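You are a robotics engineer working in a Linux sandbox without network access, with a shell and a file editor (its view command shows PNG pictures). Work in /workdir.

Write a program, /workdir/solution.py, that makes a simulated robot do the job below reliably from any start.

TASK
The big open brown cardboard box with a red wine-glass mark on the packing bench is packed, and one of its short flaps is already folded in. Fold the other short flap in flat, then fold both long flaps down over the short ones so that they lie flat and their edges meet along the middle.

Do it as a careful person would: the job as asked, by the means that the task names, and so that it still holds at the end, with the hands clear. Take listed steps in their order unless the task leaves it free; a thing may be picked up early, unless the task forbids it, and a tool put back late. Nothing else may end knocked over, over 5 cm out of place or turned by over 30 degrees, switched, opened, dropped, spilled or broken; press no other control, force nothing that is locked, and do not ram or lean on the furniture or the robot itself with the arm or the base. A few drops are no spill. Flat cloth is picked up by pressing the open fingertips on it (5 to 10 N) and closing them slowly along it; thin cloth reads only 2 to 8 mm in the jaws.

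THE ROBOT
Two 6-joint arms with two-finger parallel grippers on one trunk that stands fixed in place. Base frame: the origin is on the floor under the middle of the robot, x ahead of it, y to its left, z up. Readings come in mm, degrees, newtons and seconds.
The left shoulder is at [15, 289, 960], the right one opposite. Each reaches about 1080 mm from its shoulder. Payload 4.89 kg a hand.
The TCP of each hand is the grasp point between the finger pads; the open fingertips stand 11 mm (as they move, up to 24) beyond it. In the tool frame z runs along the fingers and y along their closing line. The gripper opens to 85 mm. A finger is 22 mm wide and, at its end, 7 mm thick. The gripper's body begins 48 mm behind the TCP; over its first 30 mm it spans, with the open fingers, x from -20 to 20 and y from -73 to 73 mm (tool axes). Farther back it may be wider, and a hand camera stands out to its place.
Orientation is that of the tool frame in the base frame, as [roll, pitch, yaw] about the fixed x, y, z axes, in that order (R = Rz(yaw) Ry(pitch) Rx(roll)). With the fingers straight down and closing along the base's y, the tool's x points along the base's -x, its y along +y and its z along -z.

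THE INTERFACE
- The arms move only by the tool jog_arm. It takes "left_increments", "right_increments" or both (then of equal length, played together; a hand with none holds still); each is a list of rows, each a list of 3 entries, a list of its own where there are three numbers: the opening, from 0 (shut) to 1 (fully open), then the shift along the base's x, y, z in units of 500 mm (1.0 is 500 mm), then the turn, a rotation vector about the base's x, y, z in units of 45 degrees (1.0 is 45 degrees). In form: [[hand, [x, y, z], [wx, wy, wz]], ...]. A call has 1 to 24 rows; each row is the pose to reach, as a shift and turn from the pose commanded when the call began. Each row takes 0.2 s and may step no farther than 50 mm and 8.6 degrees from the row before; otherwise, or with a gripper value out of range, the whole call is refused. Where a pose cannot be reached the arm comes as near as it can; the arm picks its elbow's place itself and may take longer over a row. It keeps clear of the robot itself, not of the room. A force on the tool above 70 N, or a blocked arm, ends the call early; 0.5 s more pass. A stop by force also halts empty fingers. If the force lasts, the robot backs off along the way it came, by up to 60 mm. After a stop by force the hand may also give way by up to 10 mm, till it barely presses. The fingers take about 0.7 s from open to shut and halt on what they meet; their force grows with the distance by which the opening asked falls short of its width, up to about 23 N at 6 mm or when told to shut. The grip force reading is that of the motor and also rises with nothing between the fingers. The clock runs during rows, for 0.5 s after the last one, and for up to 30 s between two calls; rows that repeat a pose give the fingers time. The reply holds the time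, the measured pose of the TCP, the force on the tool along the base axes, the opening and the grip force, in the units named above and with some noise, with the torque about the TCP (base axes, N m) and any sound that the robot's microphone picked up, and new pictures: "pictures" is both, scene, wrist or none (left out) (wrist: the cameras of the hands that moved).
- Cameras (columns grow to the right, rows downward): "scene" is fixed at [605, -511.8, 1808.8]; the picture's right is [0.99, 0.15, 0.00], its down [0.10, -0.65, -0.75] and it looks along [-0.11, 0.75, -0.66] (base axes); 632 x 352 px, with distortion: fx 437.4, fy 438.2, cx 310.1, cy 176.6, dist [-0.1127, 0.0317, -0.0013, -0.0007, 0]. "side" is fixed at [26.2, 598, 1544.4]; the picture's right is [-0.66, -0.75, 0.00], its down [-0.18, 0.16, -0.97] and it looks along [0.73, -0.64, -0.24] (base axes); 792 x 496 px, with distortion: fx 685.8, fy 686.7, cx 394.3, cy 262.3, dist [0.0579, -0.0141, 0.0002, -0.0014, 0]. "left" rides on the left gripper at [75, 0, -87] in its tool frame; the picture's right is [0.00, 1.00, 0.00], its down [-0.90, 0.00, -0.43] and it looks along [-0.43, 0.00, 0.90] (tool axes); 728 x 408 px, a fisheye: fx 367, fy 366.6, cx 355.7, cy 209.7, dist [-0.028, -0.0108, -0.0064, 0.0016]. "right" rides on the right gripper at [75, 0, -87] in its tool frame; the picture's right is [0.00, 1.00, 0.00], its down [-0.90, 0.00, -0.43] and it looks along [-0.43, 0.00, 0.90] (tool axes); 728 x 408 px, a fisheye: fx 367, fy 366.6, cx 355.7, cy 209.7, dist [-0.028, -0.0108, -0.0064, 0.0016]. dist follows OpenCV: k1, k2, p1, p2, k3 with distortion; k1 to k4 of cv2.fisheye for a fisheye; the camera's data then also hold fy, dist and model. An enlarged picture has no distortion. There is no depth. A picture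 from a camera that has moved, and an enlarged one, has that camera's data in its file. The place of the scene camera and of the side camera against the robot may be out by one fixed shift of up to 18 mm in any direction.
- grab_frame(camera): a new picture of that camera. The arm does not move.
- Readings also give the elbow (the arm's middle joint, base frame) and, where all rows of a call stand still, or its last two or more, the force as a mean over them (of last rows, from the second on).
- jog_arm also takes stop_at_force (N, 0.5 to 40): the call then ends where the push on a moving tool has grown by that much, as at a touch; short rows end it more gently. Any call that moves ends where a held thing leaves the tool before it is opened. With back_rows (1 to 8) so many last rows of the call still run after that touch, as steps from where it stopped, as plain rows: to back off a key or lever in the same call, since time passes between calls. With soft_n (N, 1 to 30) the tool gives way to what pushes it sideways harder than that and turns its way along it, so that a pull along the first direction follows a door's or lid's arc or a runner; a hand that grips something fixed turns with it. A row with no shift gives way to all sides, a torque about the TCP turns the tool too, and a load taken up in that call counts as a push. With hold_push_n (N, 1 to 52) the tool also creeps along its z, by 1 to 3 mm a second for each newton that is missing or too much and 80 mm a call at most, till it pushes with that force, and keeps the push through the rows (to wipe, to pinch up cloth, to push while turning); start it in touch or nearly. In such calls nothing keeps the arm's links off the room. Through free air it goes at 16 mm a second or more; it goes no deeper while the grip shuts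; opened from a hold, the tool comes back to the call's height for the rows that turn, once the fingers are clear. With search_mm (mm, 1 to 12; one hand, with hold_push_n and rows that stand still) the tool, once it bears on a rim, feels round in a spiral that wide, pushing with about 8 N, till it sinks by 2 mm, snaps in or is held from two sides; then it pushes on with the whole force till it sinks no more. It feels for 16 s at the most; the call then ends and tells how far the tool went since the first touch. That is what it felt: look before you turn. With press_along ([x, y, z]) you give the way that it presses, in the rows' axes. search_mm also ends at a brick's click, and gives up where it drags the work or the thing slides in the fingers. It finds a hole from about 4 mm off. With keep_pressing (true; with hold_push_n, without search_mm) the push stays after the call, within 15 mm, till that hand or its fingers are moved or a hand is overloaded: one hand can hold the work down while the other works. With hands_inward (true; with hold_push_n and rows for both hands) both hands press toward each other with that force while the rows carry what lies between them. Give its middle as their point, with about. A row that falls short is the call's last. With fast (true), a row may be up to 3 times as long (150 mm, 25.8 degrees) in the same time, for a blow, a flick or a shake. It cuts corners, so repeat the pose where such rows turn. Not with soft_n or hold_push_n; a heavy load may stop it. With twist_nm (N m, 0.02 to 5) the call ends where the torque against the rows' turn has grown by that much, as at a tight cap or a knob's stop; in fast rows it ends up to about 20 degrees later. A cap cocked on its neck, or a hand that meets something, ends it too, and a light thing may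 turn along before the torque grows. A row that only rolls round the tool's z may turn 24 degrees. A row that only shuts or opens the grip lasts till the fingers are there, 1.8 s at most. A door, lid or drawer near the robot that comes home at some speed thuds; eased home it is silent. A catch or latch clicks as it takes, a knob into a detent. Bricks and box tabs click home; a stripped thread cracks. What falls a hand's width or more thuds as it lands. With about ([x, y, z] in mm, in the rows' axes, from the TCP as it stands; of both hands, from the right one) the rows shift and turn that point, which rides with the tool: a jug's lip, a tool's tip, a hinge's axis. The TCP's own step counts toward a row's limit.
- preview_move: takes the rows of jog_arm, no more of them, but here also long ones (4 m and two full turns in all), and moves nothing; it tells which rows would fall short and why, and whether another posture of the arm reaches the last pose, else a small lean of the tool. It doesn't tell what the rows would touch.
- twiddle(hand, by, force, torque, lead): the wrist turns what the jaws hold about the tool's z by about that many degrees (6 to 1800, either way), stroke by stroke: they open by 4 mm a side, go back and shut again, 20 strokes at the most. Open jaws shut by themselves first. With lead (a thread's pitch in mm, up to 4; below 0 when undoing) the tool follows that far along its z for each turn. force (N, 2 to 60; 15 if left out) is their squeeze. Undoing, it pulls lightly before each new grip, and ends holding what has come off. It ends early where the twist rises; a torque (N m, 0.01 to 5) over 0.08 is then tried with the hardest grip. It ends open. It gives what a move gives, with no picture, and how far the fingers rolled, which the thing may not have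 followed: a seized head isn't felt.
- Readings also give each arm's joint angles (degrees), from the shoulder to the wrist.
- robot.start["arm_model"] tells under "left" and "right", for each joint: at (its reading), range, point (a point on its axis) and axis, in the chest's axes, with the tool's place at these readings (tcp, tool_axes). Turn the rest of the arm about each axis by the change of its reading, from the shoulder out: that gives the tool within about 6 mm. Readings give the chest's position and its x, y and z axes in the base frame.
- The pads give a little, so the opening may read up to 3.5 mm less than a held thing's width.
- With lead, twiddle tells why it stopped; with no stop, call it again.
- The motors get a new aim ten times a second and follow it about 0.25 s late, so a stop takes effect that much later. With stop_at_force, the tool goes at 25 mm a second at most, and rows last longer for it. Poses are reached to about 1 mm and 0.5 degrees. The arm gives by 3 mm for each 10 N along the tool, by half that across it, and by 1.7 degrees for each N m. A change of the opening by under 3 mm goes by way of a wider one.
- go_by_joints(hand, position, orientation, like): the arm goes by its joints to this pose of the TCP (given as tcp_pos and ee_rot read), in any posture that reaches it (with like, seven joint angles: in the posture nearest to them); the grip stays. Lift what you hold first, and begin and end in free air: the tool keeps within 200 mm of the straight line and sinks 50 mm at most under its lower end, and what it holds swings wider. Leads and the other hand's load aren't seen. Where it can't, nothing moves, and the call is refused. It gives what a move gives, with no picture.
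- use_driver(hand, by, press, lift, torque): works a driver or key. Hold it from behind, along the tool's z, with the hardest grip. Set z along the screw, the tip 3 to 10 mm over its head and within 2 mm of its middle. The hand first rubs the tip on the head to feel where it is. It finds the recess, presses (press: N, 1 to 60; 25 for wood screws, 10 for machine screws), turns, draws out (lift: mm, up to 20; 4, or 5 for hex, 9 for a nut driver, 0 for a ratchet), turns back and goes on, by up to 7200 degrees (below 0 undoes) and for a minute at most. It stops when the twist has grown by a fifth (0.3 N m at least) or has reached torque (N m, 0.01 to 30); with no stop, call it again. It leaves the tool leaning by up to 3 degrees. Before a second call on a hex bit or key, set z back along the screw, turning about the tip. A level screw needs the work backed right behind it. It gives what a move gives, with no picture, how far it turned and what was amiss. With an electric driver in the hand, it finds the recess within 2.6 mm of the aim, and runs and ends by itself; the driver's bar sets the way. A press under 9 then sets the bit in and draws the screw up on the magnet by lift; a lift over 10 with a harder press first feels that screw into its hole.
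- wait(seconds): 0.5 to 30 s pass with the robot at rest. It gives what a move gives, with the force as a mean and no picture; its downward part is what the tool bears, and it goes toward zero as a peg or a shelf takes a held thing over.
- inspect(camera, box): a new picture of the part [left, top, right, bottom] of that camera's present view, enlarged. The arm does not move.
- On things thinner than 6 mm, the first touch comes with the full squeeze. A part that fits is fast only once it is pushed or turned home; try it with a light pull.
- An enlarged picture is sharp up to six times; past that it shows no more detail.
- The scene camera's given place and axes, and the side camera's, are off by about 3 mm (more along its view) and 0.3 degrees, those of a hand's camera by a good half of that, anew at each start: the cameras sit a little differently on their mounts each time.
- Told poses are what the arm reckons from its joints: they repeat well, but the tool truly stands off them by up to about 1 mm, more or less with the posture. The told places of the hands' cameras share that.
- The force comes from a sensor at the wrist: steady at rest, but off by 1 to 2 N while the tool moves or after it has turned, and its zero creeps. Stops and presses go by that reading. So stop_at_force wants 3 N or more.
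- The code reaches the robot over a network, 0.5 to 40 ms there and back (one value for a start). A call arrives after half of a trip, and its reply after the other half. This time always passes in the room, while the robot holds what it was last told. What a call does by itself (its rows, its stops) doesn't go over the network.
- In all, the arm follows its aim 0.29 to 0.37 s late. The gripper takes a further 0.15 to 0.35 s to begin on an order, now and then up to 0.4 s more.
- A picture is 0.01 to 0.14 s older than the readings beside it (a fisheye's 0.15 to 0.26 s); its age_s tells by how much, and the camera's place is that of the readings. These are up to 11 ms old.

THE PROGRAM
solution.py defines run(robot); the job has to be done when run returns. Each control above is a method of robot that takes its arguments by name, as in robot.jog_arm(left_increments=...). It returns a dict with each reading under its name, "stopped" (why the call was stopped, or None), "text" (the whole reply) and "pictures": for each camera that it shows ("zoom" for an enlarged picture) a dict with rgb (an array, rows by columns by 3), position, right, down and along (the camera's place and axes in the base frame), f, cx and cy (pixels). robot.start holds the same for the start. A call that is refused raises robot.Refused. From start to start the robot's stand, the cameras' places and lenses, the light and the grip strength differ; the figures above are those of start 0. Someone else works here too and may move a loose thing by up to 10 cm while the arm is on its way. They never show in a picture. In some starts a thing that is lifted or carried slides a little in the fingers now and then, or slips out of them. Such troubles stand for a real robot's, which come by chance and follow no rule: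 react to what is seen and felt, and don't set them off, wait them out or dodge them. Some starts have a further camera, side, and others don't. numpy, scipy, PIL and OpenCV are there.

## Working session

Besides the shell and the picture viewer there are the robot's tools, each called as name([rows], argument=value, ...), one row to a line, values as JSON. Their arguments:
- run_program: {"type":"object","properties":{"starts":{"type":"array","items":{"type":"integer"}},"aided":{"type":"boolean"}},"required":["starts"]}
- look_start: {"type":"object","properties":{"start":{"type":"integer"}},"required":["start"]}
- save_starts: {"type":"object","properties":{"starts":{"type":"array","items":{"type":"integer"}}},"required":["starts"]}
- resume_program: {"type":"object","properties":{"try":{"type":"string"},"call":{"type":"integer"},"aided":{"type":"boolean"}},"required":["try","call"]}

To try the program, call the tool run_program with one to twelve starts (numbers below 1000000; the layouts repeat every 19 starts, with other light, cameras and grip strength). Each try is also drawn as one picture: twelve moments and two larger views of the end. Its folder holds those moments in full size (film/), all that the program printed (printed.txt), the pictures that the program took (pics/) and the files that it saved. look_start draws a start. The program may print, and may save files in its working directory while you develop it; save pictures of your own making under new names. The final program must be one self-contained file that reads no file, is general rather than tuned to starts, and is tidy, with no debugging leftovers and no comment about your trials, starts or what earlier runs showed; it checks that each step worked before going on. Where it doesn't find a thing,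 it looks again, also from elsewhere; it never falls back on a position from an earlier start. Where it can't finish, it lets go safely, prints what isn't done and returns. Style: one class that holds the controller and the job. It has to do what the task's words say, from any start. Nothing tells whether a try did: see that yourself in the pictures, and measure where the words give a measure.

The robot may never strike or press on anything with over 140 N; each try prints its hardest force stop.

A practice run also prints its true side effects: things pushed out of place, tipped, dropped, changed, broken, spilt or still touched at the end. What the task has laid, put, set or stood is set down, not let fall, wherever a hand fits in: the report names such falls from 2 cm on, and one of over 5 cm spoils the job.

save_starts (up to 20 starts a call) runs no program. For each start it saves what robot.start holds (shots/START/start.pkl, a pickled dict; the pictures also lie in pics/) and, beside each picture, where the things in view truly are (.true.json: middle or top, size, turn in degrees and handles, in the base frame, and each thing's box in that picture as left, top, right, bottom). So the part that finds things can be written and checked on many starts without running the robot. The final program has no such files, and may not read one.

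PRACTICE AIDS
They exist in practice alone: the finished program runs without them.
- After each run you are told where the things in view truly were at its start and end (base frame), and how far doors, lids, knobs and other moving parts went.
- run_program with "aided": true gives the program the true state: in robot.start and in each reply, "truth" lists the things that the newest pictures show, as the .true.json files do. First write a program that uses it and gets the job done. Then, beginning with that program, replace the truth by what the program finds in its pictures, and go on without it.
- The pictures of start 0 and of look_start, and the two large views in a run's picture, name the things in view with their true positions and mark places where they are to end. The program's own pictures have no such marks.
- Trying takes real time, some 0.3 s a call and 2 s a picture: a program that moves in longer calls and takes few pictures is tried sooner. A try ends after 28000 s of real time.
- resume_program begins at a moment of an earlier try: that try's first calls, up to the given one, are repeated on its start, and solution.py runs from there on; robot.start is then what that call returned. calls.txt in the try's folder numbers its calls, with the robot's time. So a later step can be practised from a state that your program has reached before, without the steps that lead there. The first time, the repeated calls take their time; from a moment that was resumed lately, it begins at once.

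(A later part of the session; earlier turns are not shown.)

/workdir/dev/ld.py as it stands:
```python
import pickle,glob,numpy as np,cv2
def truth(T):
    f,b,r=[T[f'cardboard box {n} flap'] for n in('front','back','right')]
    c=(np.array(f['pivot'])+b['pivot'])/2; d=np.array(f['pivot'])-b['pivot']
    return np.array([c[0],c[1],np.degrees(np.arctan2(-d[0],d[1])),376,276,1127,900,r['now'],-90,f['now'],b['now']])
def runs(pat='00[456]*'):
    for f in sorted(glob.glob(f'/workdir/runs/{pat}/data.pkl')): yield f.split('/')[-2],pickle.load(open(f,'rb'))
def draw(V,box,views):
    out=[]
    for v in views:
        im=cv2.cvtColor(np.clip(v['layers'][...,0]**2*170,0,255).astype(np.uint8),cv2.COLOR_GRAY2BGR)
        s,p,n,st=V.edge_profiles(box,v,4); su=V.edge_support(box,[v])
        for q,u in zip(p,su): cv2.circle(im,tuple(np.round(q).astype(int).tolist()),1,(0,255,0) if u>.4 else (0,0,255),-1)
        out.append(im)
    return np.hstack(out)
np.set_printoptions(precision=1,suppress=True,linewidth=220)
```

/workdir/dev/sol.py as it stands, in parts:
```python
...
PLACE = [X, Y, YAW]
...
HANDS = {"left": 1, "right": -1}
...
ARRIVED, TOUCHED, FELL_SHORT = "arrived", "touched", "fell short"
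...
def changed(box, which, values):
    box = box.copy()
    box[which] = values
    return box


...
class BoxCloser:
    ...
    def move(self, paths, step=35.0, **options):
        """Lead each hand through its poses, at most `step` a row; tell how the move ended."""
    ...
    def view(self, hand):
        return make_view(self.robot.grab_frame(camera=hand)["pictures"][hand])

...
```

```bash
cd /workdir; cmp solution.py dev/sol.py && echo same; wc -l solution.py; cat solution.py
```

```text
same
513 solution.py
"""Close an open cardboard box: the standing short flap first, then both long flaps.

Both hand cameras measure the box by fitting a model of its walls and flaps to their pictures.
Shut fingertips push one flap at a time round its crease until it is felt to lie flat, and the
cameras check that it stays so. Lengths are in mm and angles in degrees, in the base frame.
"""
import cv2
import numpy as np
from scipy import ndimage
from scipy.optimize import differential_evolution, least_squares
from scipy.spatial.transform import Rotation

UP = np.array([0.0, 0.0, 1.0])
AHEAD = np.array([1.0, 0.0, 0.0])

# A box is a vector: its middle, turn, size, the heights of rim and foot, and four flap angles.
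# A flap's angle is 0 when it stands upright and FLAT when it is folded in.
X, Y, YAW, LENGTH, WIDTH, RIM, FOOT = range(7)
PLACE = [X, Y, YAW]
SIZE = [LENGTH, WIDTH, RIM, FOOT]
SHORT_FLAPS = [7, 8]
LONG_FLAPS = [9, 10]
FLAPS = SHORT_FLAPS + LONG_FLAPS
FLAT = -90.0
BOARD = 4.5
EDGE_SAMPLES = np.linspace(0.06, 0.94, 14)

# Pictures are redrawn as this pinhole camera would see them; outlines use every fourth pixel.
PINHOLE = np.array([[340.0, 0.0, 400.0], [0.0, 340.0, 240.0], [0.0, 0.0, 1.0]])
PINHOLE_SIZE = (800, 480)
COARSE = 4

HANDS = {"left": 1, "right": -1}
FINGERS_DOWN = Rotation.from_euler("xyz", [180, 0, 180], degrees=True)
SHUT_TIP = np.array([[x, y, 23.0] for x in (-11, 11) for y in (-7, 7)])
ROWS_PER_CALL = 24
ARRIVED, TOUCHED, FELL_SHORT = "arrived", "touched", "fell short"

# Points of the space before the chest at which the cameras search, in turn.
SEARCH_AIMS = [(650, 0, 150), (650, 200, 150), (650, -200, 150), (750, 0, 100), (570, 0, 50)]
# Where the hands stand to look at a point: degrees to either side, distance and height.
VIEWPOINTS = [(38, 350, 370), (50, 390, 330), (30, 410, 350), (44, 320, 390)]

PUSH_RADIUS = 0.72      # share of a flap's depth, from the crease, at which the fingertips push
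STAND_OFF = 35.0        # gap to the flap while the fingertips come down beside it
HEADROOM = 70.0         # height of the TCP over upright flaps while it travels
EASE_ANGLE = 10.0       # the last part of a fold, which is done slowly
RIM_DOUBT = 15.0        # how far the felt top of the box may differ from the seen one
MOVED = 15.0            # a box that has shifted by more than this is measured afresh
PUSHES_PER_FLAP = 5


class Unfinished(Exception):
    """The job cannot be carried on."""


# ------------------------------------------------------------------------------ the box model

def changed(box, which, values):
    box = box.copy()
    box[which] = values
    return box


def creases(box):
    """Middle, inward direction and half extent of the four creases, in the order of FLAPS."""
    c, s = np.cos(np.radians(box[YAW])), np.sin(np.radians(box[YAW]))
    inward = np.array([[c, s, 0], [-c, -s, 0], [s, -c, 0], [-s, c, 0]])
    half = box[[WIDTH, WIDTH, LENGTH, LENGTH], None] / 2
    middle = box[[X, Y, RIM]] - inward * half[::-1] + np.outer([0, 0, BOARD, BOARD], UP)
    return middle, inward, inward[:, [1, 0, 2]] * [1, -1, 0] * half


def crease(box, flap):
    return [part[FLAPS.index(flap)] for part in creases(box)]


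def flap_name(box, flap):
    x, y, _ = crease(box, flap)[1]
    side = ("near", "far", "right", "left")[np.argmax([x, -x, y, -y])]
    return f"the {side} {'short' if flap in SHORT_FLAPS else 'long'} flap"


def panels(box):
    """Corners of the four walls and the four flaps; the first two of each lie on the crease."""
    middle, inward, along = creases(box)
    angle = np.radians(box[FLAPS])[:, None]
    flap = (UP * np.cos(angle) - inward * np.sin(angle)) * box[WIDTH] / 2
    wall = UP * (box[FOOT] - middle[:, 2:])
    a, b = middle - along, middle + along
    return np.concatenate([np.stack([a, b, b + out, a + out], axis=1) for out in (wall, flap)])


def edge_points(box):
    """Points along the edges of all panels, and the edge's direction at each."""
    corners = panels(box)
    sides = np.roll(corners, -1, axis=1) - corners
    points = corners[:, :, None] + sides[:, :, None] * EDGE_SAMPLES[:, None]
    return points.reshape(-1, 3), np.repeat(sides.reshape(-1, 3), len(EDGE_SAMPLES), axis=0)


def hidden(box, eye, points):
    """Which of the points a panel of the box hides from the eye."""
    corners = panels(box)
    u, v = corners[:, 1] - corners[:, 0], corners[:, 3] - corners[:, 0]
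    normal = np.cross(u, v)
    normal /= np.linalg.norm(normal, axis=1, keepdims=True) + 1e-9
    to_panel = np.linalg.pinv(np.stack([u, v, normal], axis=1))
    start, end = (eye - corners[:, :1]) @ to_panel, (points - corners[:, :1]) @ to_panel
    behind = end[..., 2] * np.sign(start[..., 2]) < -BOARD / 2
    share = start[..., 2] / np.where(behind, start[..., 2] - end[..., 2], 1.0)
    crossing = (start + (end - start) * share[..., None])[..., :2]
    return (behind & (np.abs(crossing - 0.5) < 0.505).all(axis=2)).any(axis=0)


# ------------------------------------------------------------------------------ seeing the box

def make_view(picture):
    """Undistort a picture and work out where it shows cardboard and where it has edges."""
    rgb = picture["rgb"].astype(np.float32)
    rgb /= max(np.percentile(rgb, 75), 1.0)
    lens = np.array([[picture["f"], 0, picture["cx"]],
                     [0, picture.get("fy", picture["f"]), picture["cy"]], [0, 0, 1]], float)
    library = cv2.fisheye if picture.get("model") == "fisheye" else cv2
    maps = library.initUndistortRectifyMap(lens, np.array(picture.get("dist", [0] * 4), float),
                                           np.eye(3), PINHOLE, PINHOLE_SIZE, cv2.CV_32FC1)
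    rgb = cv2.GaussianBlur(cv2.remap(rgb, *maps, cv2.INTER_LINEAR), (0, 0), 1.0)

    # Black areas that reach the picture's border are fingers or lie outside the lens.
    lit = ndimage.binary_fill_holes(rgb.max(axis=2) > 0.25)
    # Cardboard is warmer than the room; taking off the median removes the camera's colour cast.
    warmth = np.log((rgb[..., 0] + 0.03) / (rgb[..., 2] + 0.03))
    warmth -= np.median(warmth[lit]) if lit.any() else 0.0
    brown = (np.clip((warmth - 0.19) / 0.07, -1, 1) * lit).astype(np.float32)
    brown = cv2.blur(brown, (3, 3))[::COARSE, ::COARSE].copy()
    patches = ndimage.label(ndimage.binary_opening(brown > 0, iterations=3))[0]
    largest = np.bincount(patches.ravel(), minlength=2)[1:].argmax() + 1

    axes = np.array([picture["right"], picture["down"], picture["along"]], float)
    return {"eye": np.array(picture["position"], float), "matrix": PINHOLE @ axes,
            "brown": brown, "patch": patches == largest,
            "layers": np.dstack([np.sqrt(rgb.mean(axis=2)), 0.5 * warmth]).astype(np.float32),
            "usable": ndimage.binary_erosion(lit, iterations=3).astype(np.float32)}


def project(view, points):
    scaled = (points - view["eye"]) @ view["matrix"].T
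    return scaled[..., :2] / np.maximum(scaled[..., 2:], 20.0)


def sample(image, pixels):
    return cv2.remap(image, pixels.astype(np.float32), None, cv2.INTER_LINEAR)


def outline_cover(box, views):
    """The area of cardboard less that of other things inside the box's outline; its whole area."""
    corners = panels(box)
    faces = np.concatenate([corners, corners[:2, 2:].reshape(1, 4, 3)])
    cover = area = 0.0
    for view in views:
        mask = np.zeros(view["brown"].shape, np.uint8)
        for face in (project(view, faces) * (16 / COARSE)).astype(np.int32):
            cv2.fillConvexPoly(mask, face, 1, shift=4)
        count = cv2.countNonZero(mask)
        cover += cv2.mean(view["brown"], mask)[0] * count
        area += count
    return cover, area


def edge_profiles(box, view, reach):
    """For the edge points in sight: index, pixel, normal, and edge strength along that normal."""
    points, directions = edge_points(box)
    pixels = project(view, points)
    seen = np.flatnonzero((sample(view["usable"], pixels[None])[0] > 0.5)
                          & ~hidden(box, view["eye"], points))
    tangents = project(view, points + 0.01 * directions) - pixels
    tangents /= np.linalg.norm(tangents, axis=1, keepdims=True) + 1e-9
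    normals = tangents[:, ::-1] * [1, -1]
    lines = pixels[:, None] + normals[:, None] * np.arange(-reach - 1, reach + 2)[:, None]
    values = np.mean([sample(view["layers"], lines + tangents[:, None] * shift)
                      for shift in (-3, -1, 1, 3)], axis=0)
    strength = np.linalg.norm(values[:, 2:] - values[:, :-2], axis=2)
    return seen, pixels[seen], normals[seen], strength[seen]


def edge_support(box, views):
    """For each edge point in sight, how well (0 to 1) the pictures show an edge right there."""
    strength = np.concatenate([edge_profiles(box, view, 4)[3] for view in views])
    return strength[:, 3:6].max(axis=1) / (strength.max(axis=1) + 0.02)


def merit(box, views):
    """How much of the pictures' edges and cardboard the box explains."""
    return (edge_support(box, views) - 0.35).sum() + 0.1 * outline_cover(box, views)[0]


def best_borne_out(boxes, views):
    """The best of the boxes, or None unless both its outline and its edges are really there."""
    box = max(boxes, key=lambda candidate: merit(candidate, views))
    cover, area = outline_cover(box, views)
    support = edge_support(box, views)
    if (box[LENGTH] > box[WIDTH] and (support > 0.4).sum() > 0.55 * len(support)
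            and cover > 0.7 * max(area, sum(view["patch"].sum() for view in views))):
        return box
    return None


def fit_outline(box, views, leeway):
    """Search each entry within its leeway for the outline that best covers the cardboard."""
    which = np.flatnonzero(leeway)
    found = differential_evolution(lambda v: -outline_cover(changed(box, which, v), views)[0],
                                   np.c_[box - leeway, box + leeway][which], popsize=12,
                                   maxiter=150, tol=0.002, recombination=0.9, polish=False, seed=0)
    return changed(box, which, found.x)


def fit_edges(box, views, which, reaches):
    """Adjust the named entries until the model's edges lie on the edges in the pictures."""
    def misses(values, before, matches):
        points = edge_points(changed(before, which, values))[0]
        return np.concatenate([((project(view, points[seen]) - goals) * across).sum(axis=1)
                               for view, seen, goals, across in matches]
                              + [0.1 * (values - before[which])])

    for reach in reaches:
        offsets = np.arange(-reach, reach + 1)
        matches = []
        for view in views:
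            seen, pixels, normals, strength = edge_profiles(box, view, reach)
            strength = strength * np.exp(-0.5 * (offsets / reach) ** 2)
            peak = strength ** 2 * (np.abs(offsets - offsets[strength.argmax(axis=1), None]) < 2)
            shift = (peak @ offsets / (peak.sum(axis=1) + 1e-12))[:, None]
            weight = np.minimum(strength.max(axis=1) / 0.05, 1.0)[:, None]
            matches.append((view, seen, pixels + normals * shift, normals * weight))
        found = least_squares(misses, box[which], args=(box, matches), loss="cauchy",
                              f_scale=reach / 3, max_nfev=15)
        box = changed(box, which, found.x)
    return box


def refine(box, views, which):
    """Sharpen a rough fit of the named entries, and swing each flap to its best angle."""
    box = fit_edges(box, views, which, (14, 9, 6))
    for flap in LONG_FLAPS + SHORT_FLAPS:
        box = max((changed(box, flap, angle) for angle in np.arange(FLAT, 61, 2.5)),
                  key=lambda candidate: merit(candidate, views))
    return fit_edges(box, views, which + FLAPS, (8, 5, 4, 3))


def cardboard_lump(views):
    """Middle and rough size of the largest patch of cardboard, by triangulation."""
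    eyes, across, spreads = np.array([view["eye"] for view in views]), [], []
    for view in views:
        rows, columns = np.nonzero(view["patch"])
        pixels = [columns * COARSE, rows * COARSE, np.ones(len(rows))]
        rays = np.linalg.solve(view["matrix"], pixels).T
        rays /= np.linalg.norm(rays, axis=1, keepdims=True)
        ray = rays.mean(axis=0)
        across.append(np.eye(3) - np.outer(ray, ray) / (ray @ ray))
        spreads.append(2 * np.sqrt(rays.var(axis=0).sum()))
    middle = np.linalg.pinv(sum(across)) @ sum(a @ eye for a, eye in zip(across, eyes))
    return middle, np.mean(np.linalg.norm(middle - eyes, axis=1) * spreads)


def find_open_box(views):
    """A box of any size and turn with one short flap folded in, or None."""
    if not all(view["patch"].any() for view in views):
        return None
    (x, y, z), size = cardboard_lump(views)
    guess = np.array([x, y, 0, 1.35 * size, 0.9 * size, z, z - 0.85 * size, 5, FLAT, 5, 5])
    leeway = np.r_[size / 2, size / 2, 50, size * np.array([0.45, 0.3, 0.35, 0.45]), 25, 0, 25, 25]
    rough = [fit_outline(changed(guess, YAW, yaw), views, leeway) for yaw in (0, 90, 180, -90)]
    return best_borne_out([refine(box, views, PLACE + SIZE) for box in rough], views)


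def places_near(box, views):
    """A known box as it stood, and as it stands if someone has shifted it."""
    return [box, fit_outline(box, views, changed(np.zeros(len(box)), PLACE, [160, 160, 40]))]


# ------------------------------------------------------------------------------ the robot's part

class BoxCloser:
    """Moves the arms, keeps track of the box and folds its flaps."""

    def __init__(self, robot):
        self.robot = robot
        self.reading = robot.start
        self.opening = dict.fromkeys(HANDS, 1.0)
        self.box = None
        self.felt_flat = {}

    # Moving. A pose is a pair of the TCP's position and its Rotation.

    def pose(self, hand):
        return (np.array(self.reading[f"{hand}_tcp_pos"], float),
                Rotation.from_euler("xyz", self.reading[f"{hand}_ee_rot"], degrees=True))

    @staticmethod
    def between(start, goal):
        """The shift and the turn that lead from one pose to another."""
        return goal[0] - start[0], (goal[1] * start[1].inv()).as_rotvec(degrees=True)

    def rows(self, hand, poses):
        moves = [self.between(self.pose(hand), pose) for pose in poses]
        return [[self.opening[hand], (shift / 500).tolist(), (turn / 45).tolist()]
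                for shift, turn in moves]

    def steps(self, hand, poses, step):
        """The way from the present pose through the given ones, cut into rows."""
        way = [self.pose(hand)]
        for goal in poses:
            position, rotation = way[-1]
            shift, turn = self.between(way[-1], goal)
            count = int(max(np.linalg.norm(shift) / step, np.linalg.norm(turn) / 6)) + 1
            way += [(position + shift * share,
                     Rotation.from_rotvec(turn * share, degrees=True) * rotation)
                    for share in np.arange(1, count + 1) / count]
        return way[1:]

    def move(self, paths, step=35.0, **options):
        """Lead each hand through its poses, at most `step` a row; tell how the move ended."""
        ways = {hand: self.steps(hand, poses, step) for hand, poses in paths.items()}
        count = max(map(len, ways.values()))
        ways = {hand: way + way[-1:] * (count - len(way)) for hand, way in ways.items()}
        for first in range(0, count, ROWS_PER_CALL):
            parts = {hand: way[first:first + ROWS_PER_CALL] for hand, way in ways.items()}
            rows = {f"{hand}_increments": self.rows(hand, part) for hand, part in parts.items()}
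            self.reading = self.robot.jog_arm(**rows, **options)
            if self.reading["stopped"]:
                return TOUCHED
            for hand, part in parts.items():
                shift, turn = self.between(self.pose(hand), part[-1])
                if np.linalg.norm(shift) > 8 or np.linalg.norm(turn) > 2.5:
                    return FELL_SHORT
        return ARRIVED

    def in_reach(self, hand, poses):
        reply = self.robot.preview_move(**{f"{hand}_increments": self.rows(hand, poses)})
        return "fall short" not in reply["text"]

    def raised(self, pose):
        """The pose, lifted if need be until the fingers clear upright flaps."""
        height = self.box[RIM] + self.box[WIDTH] / 2 + HEADROOM
        return pose[0] + UP * max(height - pose[0][2], 0.0), pose[1]

    def lift_clear(self, hand):
        self.move({hand: [self.raised(self.pose(hand))]}, step=20.0)

    # Looking.

    def view(self, hand):
        return make_view(self.robot.grab_frame(camera=hand)["pictures"][hand])

    def look_at(self, aim, viewpoint):
        """Aim both hand cameras at a point from either side, with the open fingers out of the way."""
        spread, distance, height = viewpoint
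        paths = {}
        for hand, side in HANDS.items():
            swing = Rotation.from_euler("z", -side * spread, degrees=True)
            tilt = Rotation.from_euler("y", -22, degrees=True)
            pose = (aim + swing.apply([-distance, 0, height]), swing * tilt * FINGERS_DOWN)
            paths[hand] = [pose] * 3
            self.opening[hand] = 1.0
        self.move(paths)
        return [self.view(hand) for hand in HANDS]

    def find_box(self):
        for aim in SEARCH_AIMS:
            views = self.look_at(np.add(self.reading["chest position"], aim), VIEWPOINTS[0])
            self.box = find_open_box(views)
            if self.box is not None:
                return
        raise Unfinished("no open cardboard box is in sight")

    def measure(self, expected, which):
        """Look at the box, which should be like one of those expected, and fit it afresh."""
        for viewpoint in VIEWPOINTS:
            views = self.look_at(self.box[[X, Y, RIM]], viewpoint)
            box = best_borne_out([refine(rough, views, which) for state in expected
                                  for rough in places_near(state, views)], views)
            if box is not None:
                self.box = box
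                return
        raise Unfinished("the box can no longer be made out")

    def box_stayed(self, busy_hand):
        """Whether the other hand's camera still shows the box where it was measured."""
        views = [self.view(hand) for hand in HANDS if hand != busy_hand]
        now = max((fit_edges(rough, views, PLACE, (10, 6, 4))
                   for rough in places_near(self.box, views)), key=lambda box: merit(box, views))
        return np.linalg.norm(creases(now)[0] - creases(self.box)[0], axis=1).max() < MOVED

    # Folding.

    def pushing_pose(self, flap, angle, stretch, gap=0.0):
        """The pose with the shut fingertips `gap` off the flap's outer face at that angle.

        The wrist leans outward and toward the robot, so only the tips touch. With `stretch`
        (0 to 1) it leans further and works nearer to the robot, which takes less reach.
        """
        middle, inward, along = crease(self.box, flap)
        lengthwise = along / np.linalg.norm(along)
        lean = (inward * np.interp(angle, [FLAT, 5, 60], [10, 20, 70])
                + lengthwise * (lengthwise @ AHEAD) * 18 + AHEAD * 15 * stretch)
        rotation = Rotation.from_rotvec(np.cross(lean, UP), degrees=True) * FINGERS_DOWN
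        cos, sin = np.cos(np.radians(angle)), np.sin(np.radians(angle))
        radial, normal = UP * cos - inward * sin, -inward * cos - UP * sin
        tip = rotation.apply(SHUT_TIP)
        position = (middle - along * (lengthwise @ AHEAD) * 0.5 * stretch
                    + radial * (PUSH_RADIUS * self.box[WIDTH] / 2 - (tip @ radial).mean())
                    + normal * (BOARD / 2 + gap - (tip @ normal).min()))
        return position, rotation

    def plan_push(self, flap):
        """The hand on the flap's side, and its poses: beside the flap, round the arc, and flat."""
        middle, inward, _ = crease(self.box, flap)
        hand = "left" if (middle - inward * self.box[WIDTH])[1] > 0 else "right"
        angles = np.linspace(max(self.box[flap], FLAT + EASE_ANGLE), FLAT + EASE_ANGLE, 14)
        for stretch in (0.0, 0.5, 1.0):
            beside = self.pushing_pose(flap, angles[0], stretch, STAND_OFF)
            arc = [self.pushing_pose(flap, angle, stretch) for angle in angles]
            flat = self.pushing_pose(flap, FLAT, stretch)
            if self.in_reach(hand, [self.raised(beside), beside, *arc, flat, self.raised(flat)]):
                return hand, beside, arc, flat
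        raise Unfinished(f"{flap_name(self.box, flap)} is out of reach")

    def press_home(self, hand, flat):
        """Ease down until the flap bears twice at one height; whether that is the box's top."""
        lowest = (flat[0] - UP * RIM_DOUBT, flat[1])
        previous = np.inf
        for _ in range(5):
            if self.move({hand: [lowest]}, step=0.6, stop_at_force=4) != TOUCHED:
                return False
            height = self.pose(hand)[0][2]
            if previous - height < 1.0:
                return height - flat[0][2] < RIM_DOUBT
            previous = height
        return False

    def push(self, hand, beside, arc, flat):
        """Push a flap round its crease. Returns what went wrong, or None if it is felt flat."""
        self.opening[hand] = 0.0
        if self.move({hand: [self.raised(beside)]}) != ARRIVED:
            return "the hand did not get above it"
        if not self.box_stayed(hand):
            return "the box has moved"
        if self.move({hand: [beside]}, stop_at_force=5) != ARRIVED:
            return "the hand did not get down beside it"
        if not self.box_stayed(hand):
            return "the box has moved"
        self.move({hand: arc}, stop_at_force=6)
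        if np.linalg.norm(self.pose(hand)[0] - arc[-1][0]) > RIM_DOUBT:
            return "the hand was held up on the way round"
        if not self.press_home(hand, flat):
            return "it was not felt at the height of the rim"
        return None

    def fold(self, flap):
        """Make one attempt at a flap, lift the hand off it and look at the outcome."""
        hand, *poses = self.plan_push(flap)
        trouble = self.push(hand, *poses)
        self.felt_flat[flap] = trouble is None
        self.lift_clear(hand)
        self.measure([changed(self.box, flap, FLAT), self.box], PLACE)
        print(f"Pushed {flap_name(self.box, flap)}: {trouble or 'felt flat'}; "
              f"seen {abs(self.box[flap] - FLAT):.0f} degrees from flat.")

    def open_flaps(self):
        """The flaps that are not both seen and, if pushed, felt to lie flat; short ones first."""
        def flat(flap, tolerance):
            return self.box[flap] < FLAT + tolerance and self.felt_flat.get(flap, True)

        long_open = [flap for flap in LONG_FLAPS if not flat(flap, 5)]
        if long_open != LONG_FLAPS:
            return long_open    # A long flap that lies flat covers the short ones.
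        return [flap for flap in SHORT_FLAPS if not flat(flap, 9)] + long_open

    def close_box(self):
        self.find_box()
        self.measure([self.box], PLACE + SIZE)
        pushes = dict.fromkeys(FLAPS, 0)
        while todo := self.open_flaps():
            flap = min(todo, key=lambda candidate: (candidate in LONG_FLAPS, pushes[candidate]))
            if pushes[flap] == PUSHES_PER_FLAP:
                raise Unfinished(f"{flap_name(self.box, flap)} does not come to lie flat")
            pushes[flap] += 1
            self.fold(flap)

    def give_up(self, reason):
        """Say what is left undone and take the hands off the box."""
        if self.box is None:
            print(f"Not done, no flap is folded: {reason}.")
            return
        names = ", ".join(flap_name(self.box, flap) for flap in self.open_flaps())
        print(f"Not done: {reason}. Not known to lie flat: {names}.")
        for hand in HANDS:
            try:
                self.lift_clear(hand)
            except self.robot.Refused as refusal:
                print(f"The {hand} hand could not be lifted: {refusal}")

    def run(self):
        try:
            self.close_box()
        except (Unfinished, self.robot.Refused) as reason:
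            self.give_up(reason)
        else:
            print("Done: both long flaps lie flat over the short ones, and the hands are clear.")


def run(robot):
    BoxCloser(robot).run()
```

```bash
cd /workdir; ls runs; for r in runs/005_start13 runs/006_start15 runs/006_start22; do echo == $r; cat $r/calls.txt | cut -c1-200 | head -30; cat $r/printed.txt | cut -c1-200 | head; done; cat runs/008*102/calls.txt | cut -c1-160; cat dev/t4.py
```

```text
002_start0
003_start0
004_start1
004_start10
004_start11
004_start12
004_start2
004_start3
004_start4
004_start5
004_start6
004_start7
004_start8
004_start9
005_start13
005_start14
006_start15
006_start16
006_start17
006_start18
006_start20
006_start22
007_start0
008_start101
008_start102
008_start103
== runs/005_start13
1 2.3 s jog_arm
2 3.8 s jog_arm
3 7.0 s jog_arm
4 11.7 s jog_arm
5 14.3 s jog_arm
6 16.5 s jog_arm
7 22.0 s jog_arm
8 24.3 s jog_arm
9 25.5 s jog_arm
10 28.2 s jog_arm
11 33.6 s jog_arm
12 35.9 s jog_arm
13 37.6 s jog_arm
14 40.3 s jog_arm
15 45.8 s jog_arm
16 48.0 s jog_arm
17 49.5 s jog_arm
18 51.4 s jog_arm
19 54.2 s jog_arm
20 59.7 s jog_arm
21 62.4 s jog_arm
22 63.6 s jog_arm
23 66.5 s jog_arm
24 71.9 s jog_arm
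25 74.6 s jog_arm
26 76.3 s jog_arm
27 79.4 s jog_arm
28 84.9 s jog_arm
29 87.5 s jog_arm
30 89.2 s jog_arm
nudge [548.6, 120.2, 1030.0] [-2.7, 0.2, -0.1]
[ 700.   20. 1132.] [ 749.5    3.  1132. ] [-0.99, 0.12, 0.0]
STOP stopped in row 5 (left hand): the force on the too
None [657.0, 14.2, 1154.5] [-0.2, -0.2, 1.8]
STOP stopped in row 6 (left hand): the force on the too
None [753.2, 47.1, 1159.7] [0.7, 0.3, 1.8]
STOP stopped in row 18 (right hand): the force on the t
None [744.2, -38.0, 1159.9] [0.5, 0.2, 1.4]
== runs/006_start15
1 2.4 s jog_arm
2 3.9 s jog_arm
3 7.6 s jog_arm
4 13.2 s jog_arm
5 16.3 s jog_arm
6 18.8 s jog_arm
7 24.3 s jog_arm
8 26.4 s jog_arm
9 27.6 s jog_arm
10 30.4 s jog_arm
11 35.9 s jog_arm
12 38.0 s jog_arm
13 39.4 s jog_arm
14 42.1 s jog_arm
15 47.6 s jog_arm
16 49.7 s jog_arm
17 53.5 s jog_arm
18 55.2 s jog_arm
19 57.8 s jog_arm
20 63.4 s jog_arm
21 65.9 s jog_arm
22 67.2 s jog_arm
23 70.0 s jog_arm
24 75.6 s jog_arm
25 78.0 s jog_arm
26 79.5 s jog_arm
27 82.4 s jog_arm
28 88.0 s jog_arm
29 90.4 s jog_arm
30 94.3 s jog_arm
nudge [559.6, 97.9, 1050.1] [-0.9, 2.7, 1.6]
[ 700.   20. 1132.] [ 712.  -36. 1132.] [-0.98, -0.18, 0.0]
None
None
None
== runs/006_start22
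1 2.2 s jog_arm
2 3.9 s jog_arm
3 7.5 s jog_arm
4 13.0 s jog_arm
5 16.0 s jog_arm
6 18.4 s jog_arm
7 23.8 s jog_arm
8 25.8 s jog_arm
9 27.2 s jog_arm
10 29.7 s jog_arm
11 35.1 s jog_arm
12 37.3 s jog_arm
13 38.7 s jog_arm
14 41.3 s jog_arm
15 46.7 s jog_arm
16 48.9 s jog_arm
17 52.2 s jog_arm
18 53.8 s jog_arm
19 56.4 s jog_arm
20 61.8 s jog_arm
21 64.4 s jog_arm
22 65.5 s jog_arm
23 68.3 s jog_arm
24 73.7 s jog_arm
25 76.3 s jog_arm
26 77.7 s jog_arm
27 80.7 s jog_arm
28 86.1 s jog_arm
29 88.7 s jog_arm
30 92.5 s jog_arm
nudge [539.9, -6.1, 1050.3] [-1.3, -1.5, 0.3]
[ 700.   70. 1132.] [ 712.5  125.  1132. ] [-0.98, 0.17, 0.0]
None
None
None
1 2.7 s jog_arm
2 2.7 s grab_frame
3 2.9 s grab_frame
4 10.2 s jog_arm
5 10.2 s grab_frame
6 10.3 s grab_frame
7 11.7 s preview_move
8 14.0 s jog_arm
9 14.0 s grab_frame
10 18.4 s jog_arm
11 18.5 s grab_frame
12 27.0 s jog_arm
13 31.1 s jog_arm
14 32.8 s jog_arm
15 35.4 s jog_arm
16 38.5 s jog_arm
17 38.5 s grab_frame
18 38.5 s grab_frame
19 41.1 s preview_move
20 43.8 s jog_arm
21 43.8 s grab_frame
22 48.2 s jog_arm
23 48.2 s grab_frame
24 56.9 s jog_arm
25 61.2 s jog_arm
26 62.9 s jog_arm
27 65.4 s jog_arm
28 68.7 s jog_arm
29 68.7 s grab_frame
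30 68.8 s grab_frame
31 71.7 s preview_move
32 74.4 s jog_arm
33 74.4 s grab_frame
34 78.8 s jog_arm
35 78.8 s grab_frame
36 87.1 s jog_arm
37 91.5 s jog_arm
38 93.3 s jog_arm
39 95.8 s jog_arm
40 99.1 s jog_arm
41 99.1 s grab_frame
42 99.2 s grab_frame
# whole perception chain, offline, optionally on degraded pictures
from ld import *; import time,sys
from sol import *
cv2.setNumThreads(1)
part=int(sys.argv[1]); level=float(sys.argv[2]); rng=np.random.default_rng(part+int(10*level))
def degrade(p,par):
    if level==0: return p
    blur,noise,gain,cast,sat,gam=par; x=p['rgb'].astype(np.float32)
    x=cv2.GaussianBlur(x,(0,0),blur); g=x.mean(2,keepdims=True); x=g+(x-g)*sat; x=255*(np.clip(x,0,255)/255)**gam
    return dict(p,rgb=np.clip(x*gain*cast+rng.normal(0,noise,x.shape),0,255).astype(np.uint8))
def canon(b):
    b=b.copy()
    if abs((b[2]+180)%360-180)>90: b[2]-=180; b[7:]=b[[8,7,10,9]]
    b[2]=(b[2]+180)%360-180
    return b
E=[];S=[]
for k,(name,D) in enumerate(runs()):
    if k%2!=part: continue
    par={h:(rng.uniform(.3,.3+1.7*level),rng.uniform(0,8*level),np.exp(rng.uniform(-.6,.35)*level),np.exp(rng.uniform(-.12,.12,3)*level),np.exp(rng.uniform(-.2,.2)*level),np.exp(rng.uniform(-.15,.15)*level)) for h in HANDS}
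    box=None
    for i,d in enumerate(D[1:]):
        t=truth(d['truth']); t0=time.time(); views=[make_view(degrade(p,par[h])) for h,p in d['pics'].items()]
        if d['tag']=='survey': b=find_open_box(views)
        elif box is None: break
        elif d['tag'] in('look','moved'):
            ch=[f for f in FLAPS if abs(t[f]-last[f])>1]
            exp=[changed(box,ch[0],FLAT),box] if ch else [box]
            b=best_borne_out([refine(r,views,PLACE+SIZE if i==1 else PLACE) for s in exp for r in places_near(s,views)],views)
        elif not d['tag'].endswith(list(d['pics'])[0]):
            a=rng.uniform(0,6.28); sh=changed(box,PLACE,box[:3]+[*(rng.uniform(25,100)*np.array([np.cos(a),np.sin(a)])),rng.uniform(-15,15)]); r=[]
            for bb in(box,sh):
                now=max((fit_edges(r_,views,PLACE,(10,6,4)) for r_ in places_near(bb,views)),key=lambda b:merit(b,views))
                r.append(np.linalg.norm(creases(now)[0]-creases(box)[0],axis=1).max())
            S.append(r); continue
        else: continue
        last=t
        if b is None: print(name,i,'NONE',t,par,flush=True); continue
        box=canon(b); c,a=outline_cover(box,views)
        E.append(np.r_[box-t,100*(edge_support(box,views)>.4).mean(),100*c/a,100*c/sum(v['patch'].sum() for v in views),time.time()-t0])
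        if abs(box-t)[[0,1,5]].max()>8 or abs(box-t)[7:].max()>4: print(name,i,t[7:],E[-1],flush=True)
for f in(np.mean,np.std,np.min,np.max): print(f(E,axis=0),f(S,axis=0))
```

```bash
cd /workdir; python3 - <<'E'
s=open('dev/sol.py').read()
s=s.replace('cover > 0.7 * max(area','cover > 0.6 * max(area')
s=s.replace('''        self.move(paths)
        return [self.view(hand) for hand in HANDS]''','''        if self.move(paths) == FELL_SHORT:
            # One hand at the end of its reach halts both, so each goes on alone.
            for hand, path in paths.items():
                self.move({hand: path})
        return [self.view(hand) for hand in HANDS]''')
open('dev/sol.py','w').write(s)
E
cat > dev/shift_tail.py <<'E'


class Shifted(BoxCloser):
    """Test only: the believed box is displaced once per flap, as if the real one had been moved."""
    n = 0

    def fold(self, flap):
        rng = np.random.default_rng(int(abs(self.robot.start["left_tcp_pos"][0]) * 10) + self.n)
        if self.n % 2 == 0:
            a = rng.uniform(0, 6.28)
            d = [*(rng.uniform(30, 100) * np.array([np.cos(a), np.sin(a)])), rng.uniform(-12, 12)]
            print("belief shifted by", np.round(d))
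            self.box = changed(self.box, PLACE, self.box[PLACE] + d)
        self.n += 1
        super().fold(flap)
        print(np.round(self.box).tolist())


def run(robot):
    Shifted(robot).run()
E
cat dev/sol.py dev/shift_tail.py > solution.py; python3 -c "import ast;ast.parse(open('solution.py').read())"
```

```text
(no output)
```

run_program(starts=[201,202,203,204])

```text
start 201: the program ran to its end; ended at 135 s after 64 calls; force stops 0; side effects: none; picture: runs/009_start201/film.png
truly, at the start (base frame, mm): cardboard box right flap middle [507.0, 20.0, 1196.0], turned to 5.0 degrees (shut -90.0, open 60.0); cardboard box front flap middle [700.0, 164.0, 1200.0], turned to 6.0 degrees (shut -90.0, open 60.0); cardboard box back flap middle [700.0, -121.0, 1200.0], turned to 4.0 degrees (shut -90.0, open 60.0)
truly, at the end (base frame, mm): cardboard box right flap middle [581.0, 20.0, 1127.0], turned to -90.0 degrees (shut -90.0, open 60.0); cardboard box front flap middle [700.0, 89.0, 1132.0], turned to -90.0 degrees (shut -90.0, open 60.0); cardboard box back flap middle [700.0, -49.0, 1132.0], turned to -90.0 degrees (shut -90.0, open 60.0)
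truly, parts that move: cardboard box right flap turns from -90 (shut) to 60 (open) degrees: 5 at the start, -90 to 5 on the way, -90 at the end; cardboard box front flap turns from -90 (shut) to 60 (open) degrees: 6 at the start, -90 to 6.1 on the way, -90 at the end; cardboard box back flap turns from -90 (shut) to 60 (open) degrees: 4 at the start, -90 to 4 on the way, -90 at the end; cardboard box left flap turns from -90 (shut) to 60 (open) degrees: -90 at the start, -90 to -90 on the way, -90 at the end; first aid cabinet door turns from 0 (shut) to 105 (open) degrees: 0 at the start, 0 to 0 on the way, 0 at the end
belief shifted by [-87. -12.   2.]
Pushed the near short flap: the box has moved; seen 93 degrees from flat.
[701.0, 20.0, -0.0, 377.0, 274.0, 1124.0, 897.0, 3.0, -92.0, 6.0, 4.0]
Pushed the near short flap: felt flat; seen 1 degrees from flat.
[702.0, 20.0, 0.0, 377.0, 274.0, 1124.0, 897.0, -89.0, -92.0, 7.0, 4.0]
belief shifted by [-49. -47.  -1.]
Pushed the left long flap: the box has moved; seen 96 degrees from flat.
[702.0, 21.0, 0.0, 377.0, 274.0, 1124.0, 897.0, -89.0, -92.0, 6.0, 5.0]
Pushed the right long flap: felt flat; seen 2 degrees from flat.
[702.0, 20.0, 0.0, 377.0, 274.0, 1124.0, 897.0, -88.0, -92.0, 7.0, -88.0]
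belief shifted by [-26. -71.   3.]
Pushed the left long flap: the box has moved; seen 97 degrees from flat.
[702.0, 20.0, 0.0, 377.0, 274.0, 1124.0, 897.0, -88.0, -91.0, 7.0, -89.0]
Pushed the left long flap: felt flat; seen 0 degrees from flat.
[703.0, 20.0, 0.0, 377.0, 274.0, 1124.0, 897.0, -87.0, -87.0, -90.0, -90.0]
Done: both long flaps lie flat over the short ones, and the hands are clear.

start 202: the program ran to its end; ended at 127 s after 64 calls; force stops 0; side effects: none; picture: runs/009_start202/film.png
truly, at the start (base frame, mm): cardboard box right flap middle [507.0, -30.0, 1196.0], turned to 5.0 degrees (shut -90.0, open 60.0); cardboard box front flap middle [700.0, 114.0, 1200.0], turned to 6.0 degrees (shut -90.0, open 60.0); cardboard box back flap middle [700.0, -172.0, 1200.0], turned to 4.0 degrees (shut -90.0, open 60.0)
truly, at the end (base frame, mm): cardboard box right flap middle [581.0, -30.0, 1127.0], turned to -90.0 degrees (shut -90.0, open 60.0); cardboard box front flap middle [700.0, 39.0, 1132.0], turned to -90.0 degrees (shut -90.0, open 60.0); cardboard box back flap middle [700.0, -99.0, 1132.0], turned to -90.0 degrees (shut -90.0, open 60.0)
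truly, parts that move: cardboard box right flap turns from -90 (shut) to 60 (open) degrees: 5 at the start, -90 to 5 on the way, -90 at the end; cardboard box front flap turns from -90 (shut) to 60 (open) degrees: 6 at the start, -90 to 6.1 on the way, -90 at the end; cardboard box back flap turns from -90 (shut) to 60 (open) degrees: 4 at the start, -90 to 4 on the way, -90 at the end; cardboard box left flap turns from -90 (shut) to 60 (open) degrees: -90 at the start, -90 to -90 on the way, -90 at the end; first aid cabinet door turns from 0 (shut) to 105 (open) degrees: 0 at the start, 0 to 0 on the way, 0 at the end
belief shifted by [-16.  65.  -8.]
Pushed the near short flap: the box has moved; seen 93 degrees from flat.
[702.0, -35.0, -0.0, 380.0, 276.0, 1122.0, 892.0, 3.0, -92.0, 7.0, 3.0]
Pushed the near short flap: felt flat; seen 1 degrees from flat.
[702.0, -34.0, -0.0, 380.0, 276.0, 1122.0, 892.0, -89.0, -92.0, 7.0, 4.0]
belief shifted by [-14.  43. -12.]
Pushed the left long flap: the box has moved; seen 97 degrees from flat.
[702.0, -35.0, -0.0, 380.0, 276.0, 1122.0, 892.0, -89.0, -92.0, 7.0, 3.0]
Pushed the right long flap: felt flat; seen 1 degrees from flat.
[702.0, -34.0, -0.0, 380.0, 276.0, 1122.0, 892.0, -88.0, -92.0, 7.0, -89.0]
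belief shifted by [88. 47.  9.]
Pushed the left long flap: the box has moved; seen 97 degrees from flat.
[701.0, -35.0, -0.0, 380.0, 276.0, 1122.0, 892.0, -87.0, -92.0, 7.0, -89.0]
Pushed the left long flap: felt flat; seen 1 degrees from flat.
[703.0, -34.0, -0.0, 380.0, 276.0, 1122.0, 892.0, -87.0, -87.0, -91.0, -91.0]
Done: both long flaps lie flat over the short ones, and the hands are clear.

start 203: the program ran to its end; ended at 140 s after 66 calls; force stops 0; side effects: none; picture: runs/009_start203/film.png
truly, at the start (base frame, mm): cardboard box right flap middle [507.0, 20.0, 1196.0], turned to 5.0 degrees (shut -90.0, open 60.0); cardboard box front flap middle [700.0, 164.0, 1200.0], turned to 6.0 degrees (shut -90.0, open 60.0); cardboard box back flap middle [700.0, -121.0, 1200.0], turned to 4.0 degrees (shut -90.0, open 60.0)
truly, at the end (base frame, mm): cardboard box right flap middle [581.0, 20.0, 1127.0], turned to -90.0 degrees (shut -90.0, open 60.0); cardboard box front flap middle [700.0, 89.0, 1132.0], turned to -90.0 degrees (shut -90.0, open 60.0); cardboard box back flap middle [700.0, -49.0, 1132.0], turned to -90.0 degrees (shut -90.0, open 60.0)
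truly, parts that move: cardboard box right flap turns from -90 (shut) to 60 (open) degrees: 5 at the start, -90 to 5 on the way, -90 at the end; cardboard box front flap turns from -90 (shut) to 60 (open) degrees: 6 at the start, -90 to 6.1 on the way, -90 at the end; cardboard box back flap turns from -90 (shut) to 60 (open) degrees: 4 at the start, -90 to 4 on the way, -90 at the end; cardboard box left flap turns from -90 (shut) to 60 (open) degrees: -90 at the start, -90 to -90 on the way, -90 at the end; first aid cabinet door turns from 0 (shut) to 105 (open) degrees: 0 at the start, 0 to 0 on the way, 0 at the end
belief shifted by [47. 52.  6.]
Pushed the near short flap: the box has moved; seen 94 degrees from flat.
[702.0, 16.0, -0.0, 377.0, 273.0, 1127.0, 899.0, 4.0, -91.0, 7.0, 3.0]
Pushed the near short flap: felt flat; seen 1 degrees from flat.
[703.0, 17.0, 0.0, 377.0, 273.0, 1127.0, 899.0, -89.0, -92.0, 7.0, 4.0]
belief shifted by [ 25. -33.  -1.]
Pushed the left long flap: the box has moved; seen 97 degrees from flat.
[703.0, 17.0, 0.0, 377.0, 273.0, 1127.0, 899.0, -90.0, -92.0, 7.0, 4.0]
Pushed the right long flap: felt flat; seen 2 degrees from flat.
[704.0, 16.0, 0.0, 377.0, 273.0, 1127.0, 899.0, -88.0, -91.0, 7.0, -88.0]
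belief shifted by [-5. 87.  9.]
Pushed the left long flap: the box has moved; seen 97 degrees from flat.
[703.0, 16.0, 0.0, 377.0, 273.0, 1127.0, 899.0, -88.0, -91.0, 7.0, -89.0]
Pushed the left long flap: felt flat; seen 0 degrees from flat.
[704.0, 17.0, 0.0, 377.0, 273.0, 1127.0, 899.0, -86.0, -86.0, -90.0, -90.0]
Done: both long flaps lie flat over the short ones, and the hands are clear.

start 204: the program ran to its end; ended at 139 s after 68 calls; force stops 0; side effects: none; picture: runs/009_start204/film.png
truly, at the start (base frame, mm): cardboard box right flap middle [507.0, -30.0, 1196.0], turned to 5.0 degrees (shut -90.0, open 60.0); cardboard box front flap middle [700.0, 114.0, 1200.0], turned to 6.0 degrees (shut -90.0, open 60.0); cardboard box back flap middle [700.0, -171.0, 1200.0], turned to 4.0 degrees (shut -90.0, open 60.0)
truly, at the end (base frame, mm): cardboard box right flap middle [581.0, -30.0, 1127.0], turned to -90.0 degrees (shut -90.0, open 60.0); cardboard box front flap middle [700.0, 39.0, 1132.0], turned to -90.0 degrees (shut -90.0, open 60.0); cardboard box back flap middle [700.0, -99.0, 1132.0], turned to -90.0 degrees (shut -90.0, open 60.0)
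truly, parts that move: cardboard box right flap turns from -90 (shut) to 60 (open) degrees: 5 at the start, -90 to 5 on the way, -90 at the end; cardboard box front flap turns from -90 (shut) to 60 (open) degrees: 6 at the start, -90 to 6.1 on the way, -90 at the end; cardboard box back flap turns from -90 (shut) to 60 (open) degrees: 4 at the start, -90 to 4 on the way, -90 at the end; cardboard box left flap turns from -90 (shut) to 60 (open) degrees: -90 at the start, -90 to -90 on the way, -90 at the end; first aid cabinet door turns from 0 (shut) to 105 (open) degrees: 0 at the start, 0 to 0 on the way, 0 at the end
belief shifted by [ 7. 47. -0.]
Pushed the near short flap: the box has moved; seen 93 degrees from flat.
[697.0, -31.0, -0.0, 374.0, 273.0, 1126.0, 900.0, 3.0, -92.0, 7.0, 3.0]
Pushed the near short flap: felt flat; seen 1 degrees from flat.
[698.0, -32.0, -0.0, 374.0, 273.0, 1126.0, 900.0, -89.0, -92.0, 7.0, 5.0]
belief shifted by [ 61.  25. -11.]
Pushed the left long flap: the box has moved; seen 97 degrees from flat.
[698.0, -32.0, 0.0, 374.0, 273.0, 1126.0, 900.0, -89.0, -92.0, 7.0, 4.0]
Pushed the right long flap: felt flat; seen 1 degrees from flat.
[699.0, -32.0, 0.0, 374.0, 273.0, 1126.0, 900.0, -88.0, -91.0, 7.0, -89.0]
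belief shifted by [99.  8. -9.]
Pushed the left long flap: the box has moved; seen 97 degrees from flat.
[698.0, -32.0, -0.0, 374.0, 273.0, 1126.0, 900.0, -87.0, -91.0, 7.0, -89.0]
Pushed the left long flap: felt flat; seen 1 degrees from flat.
[699.0, -31.0, 0.0, 374.0, 273.0, 1126.0, 900.0, -87.0, -87.0, -91.0, -91.0]
Done: both long flaps lie flat over the short ones, and the hands are clear.
```

```bash
cd /workdir; cp dev/sol.py solution.py; tail -5 solution.py; grep -n "Shifted" solution.py; awk 'length>100' solution.py
```

```text
            print("Done: both long flaps lie flat over the short ones, and the hands are clear.")


def run(robot):
    BoxCloser(robot).run()
        """Aim both hand cameras at a point from either side, with the open fingers out of the way."""
```

resume_program(try="006_start15", call=6)

```text
start 15: the program ran to its end; ended at 129 s after 45 calls; force stops 0; side effects: spare carton was pushed out of place; picture: runs/010_start15/film.png
truly, at the start (base frame, mm): cardboard box right flap middle [507.0, 20.0, 1196.0], turned to 5.0 degrees (shut -90.0, open 60.0); cardboard box front flap middle [700.0, 164.0, 1200.0], turned to 6.0 degrees (shut -90.0, open 60.0); cardboard box back flap middle [700.0, -122.0, 1200.0], turned to 4.0 degrees (shut -90.0, open 60.0)
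truly, at the end (base frame, mm): cardboard box right flap middle [596.0, -57.0, 1127.0], turned to -90.0 degrees (shut -90.0, open 60.0); cardboard box front flap middle [700.0, 32.0, 1132.0], turned to -90.0 degrees (shut -90.0, open 60.0); cardboard box back flap middle [725.0, -104.0, 1132.0], turned to -90.0 degrees (shut -90.0, open 60.0)
truly, parts that move: cardboard box right flap turns from -90 (shut) to 60 (open) degrees: 5 at the start, -90 to 5.1 on the way, -90 at the end; cardboard box front flap turns from -90 (shut) to 60 (open) degrees: 6 at the start, -90 to 6.1 on the way, -90 at the end; cardboard box back flap turns from -90 (shut) to 60 (open) degrees: 4 at the start, -90 to 4.1 on the way, -90 at the end; cardboard box left flap turns from -90 (shut) to 60 (open) degrees: -90 at the start, -90 to -90 on the way, -90 at the end; first aid cabinet door turns from 0 (shut) to 105 (open) degrees: 0 at the start, 0 to 0 on the way, 0 at the end
Pushed the near short flap: felt flat; seen 1 degrees from flat.
Pushed the left long flap: felt flat; seen 1 degrees from flat.
Pushed the right long flap: felt flat; seen 0 degrees from flat.
Done: both long flaps lie flat over the short ones, and the hands are clear.
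```

resume_program(try="005_start13", call=6)

```text
start 13: the program ran to its end; ended at 125 s after 48 calls; force stops 0; side effects: spare carton was pushed out of place; picture: runs/011_start13/film.png
truly, at the start (base frame, mm): cardboard box right flap middle [507.0, 20.0, 1196.0], turned to 5.0 degrees (shut -90.0, open 60.0); cardboard box front flap middle [700.0, 164.0, 1200.0], turned to 6.0 degrees (shut -90.0, open 60.0); cardboard box back flap middle [700.0, -121.0, 1200.0], turned to 4.0 degrees (shut -90.0, open 60.0)
truly, at the end (base frame, mm): cardboard box right flap middle [632.0, 18.0, 1127.0], turned to -90.0 degrees (shut -90.0, open 60.0); cardboard box front flap middle [758.0, 72.0, 1132.0], turned to -90.0 degrees (shut -90.0, open 60.0); cardboard box back flap middle [741.0, -65.0, 1132.0], turned to -90.0 degrees (shut -90.0, open 60.0)
truly, parts that move: cardboard box right flap turns from -90 (shut) to 60 (open) degrees: 5 at the start, -90 to 5 on the way, -90 at the end; cardboard box front flap turns from -90 (shut) to 60 (open) degrees: 6 at the start, -90 to 6.1 on the way, -90 at the end; cardboard box back flap turns from -90 (shut) to 60 (open) degrees: 4 at the start, -90 to 4.1 on the way, -90 at the end; cardboard box left flap turns from -90 (shut) to 60 (open) degrees: -90 at the start, -90 to -90 on the way, -90 at the end; first aid cabinet door turns from 0 (shut) to 105 (open) degrees: 0 at the start, 0 to 0 on the way, 0 at the end
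Pushed the near short flap: felt flat; seen 1 degrees from flat.
Pushed the left long flap: felt flat; seen 2 degrees from flat.
Pushed the right long flap: felt flat; seen 0 degrees from flat.
Done: both long flaps lie flat over the short ones, and the hands are clear.
```

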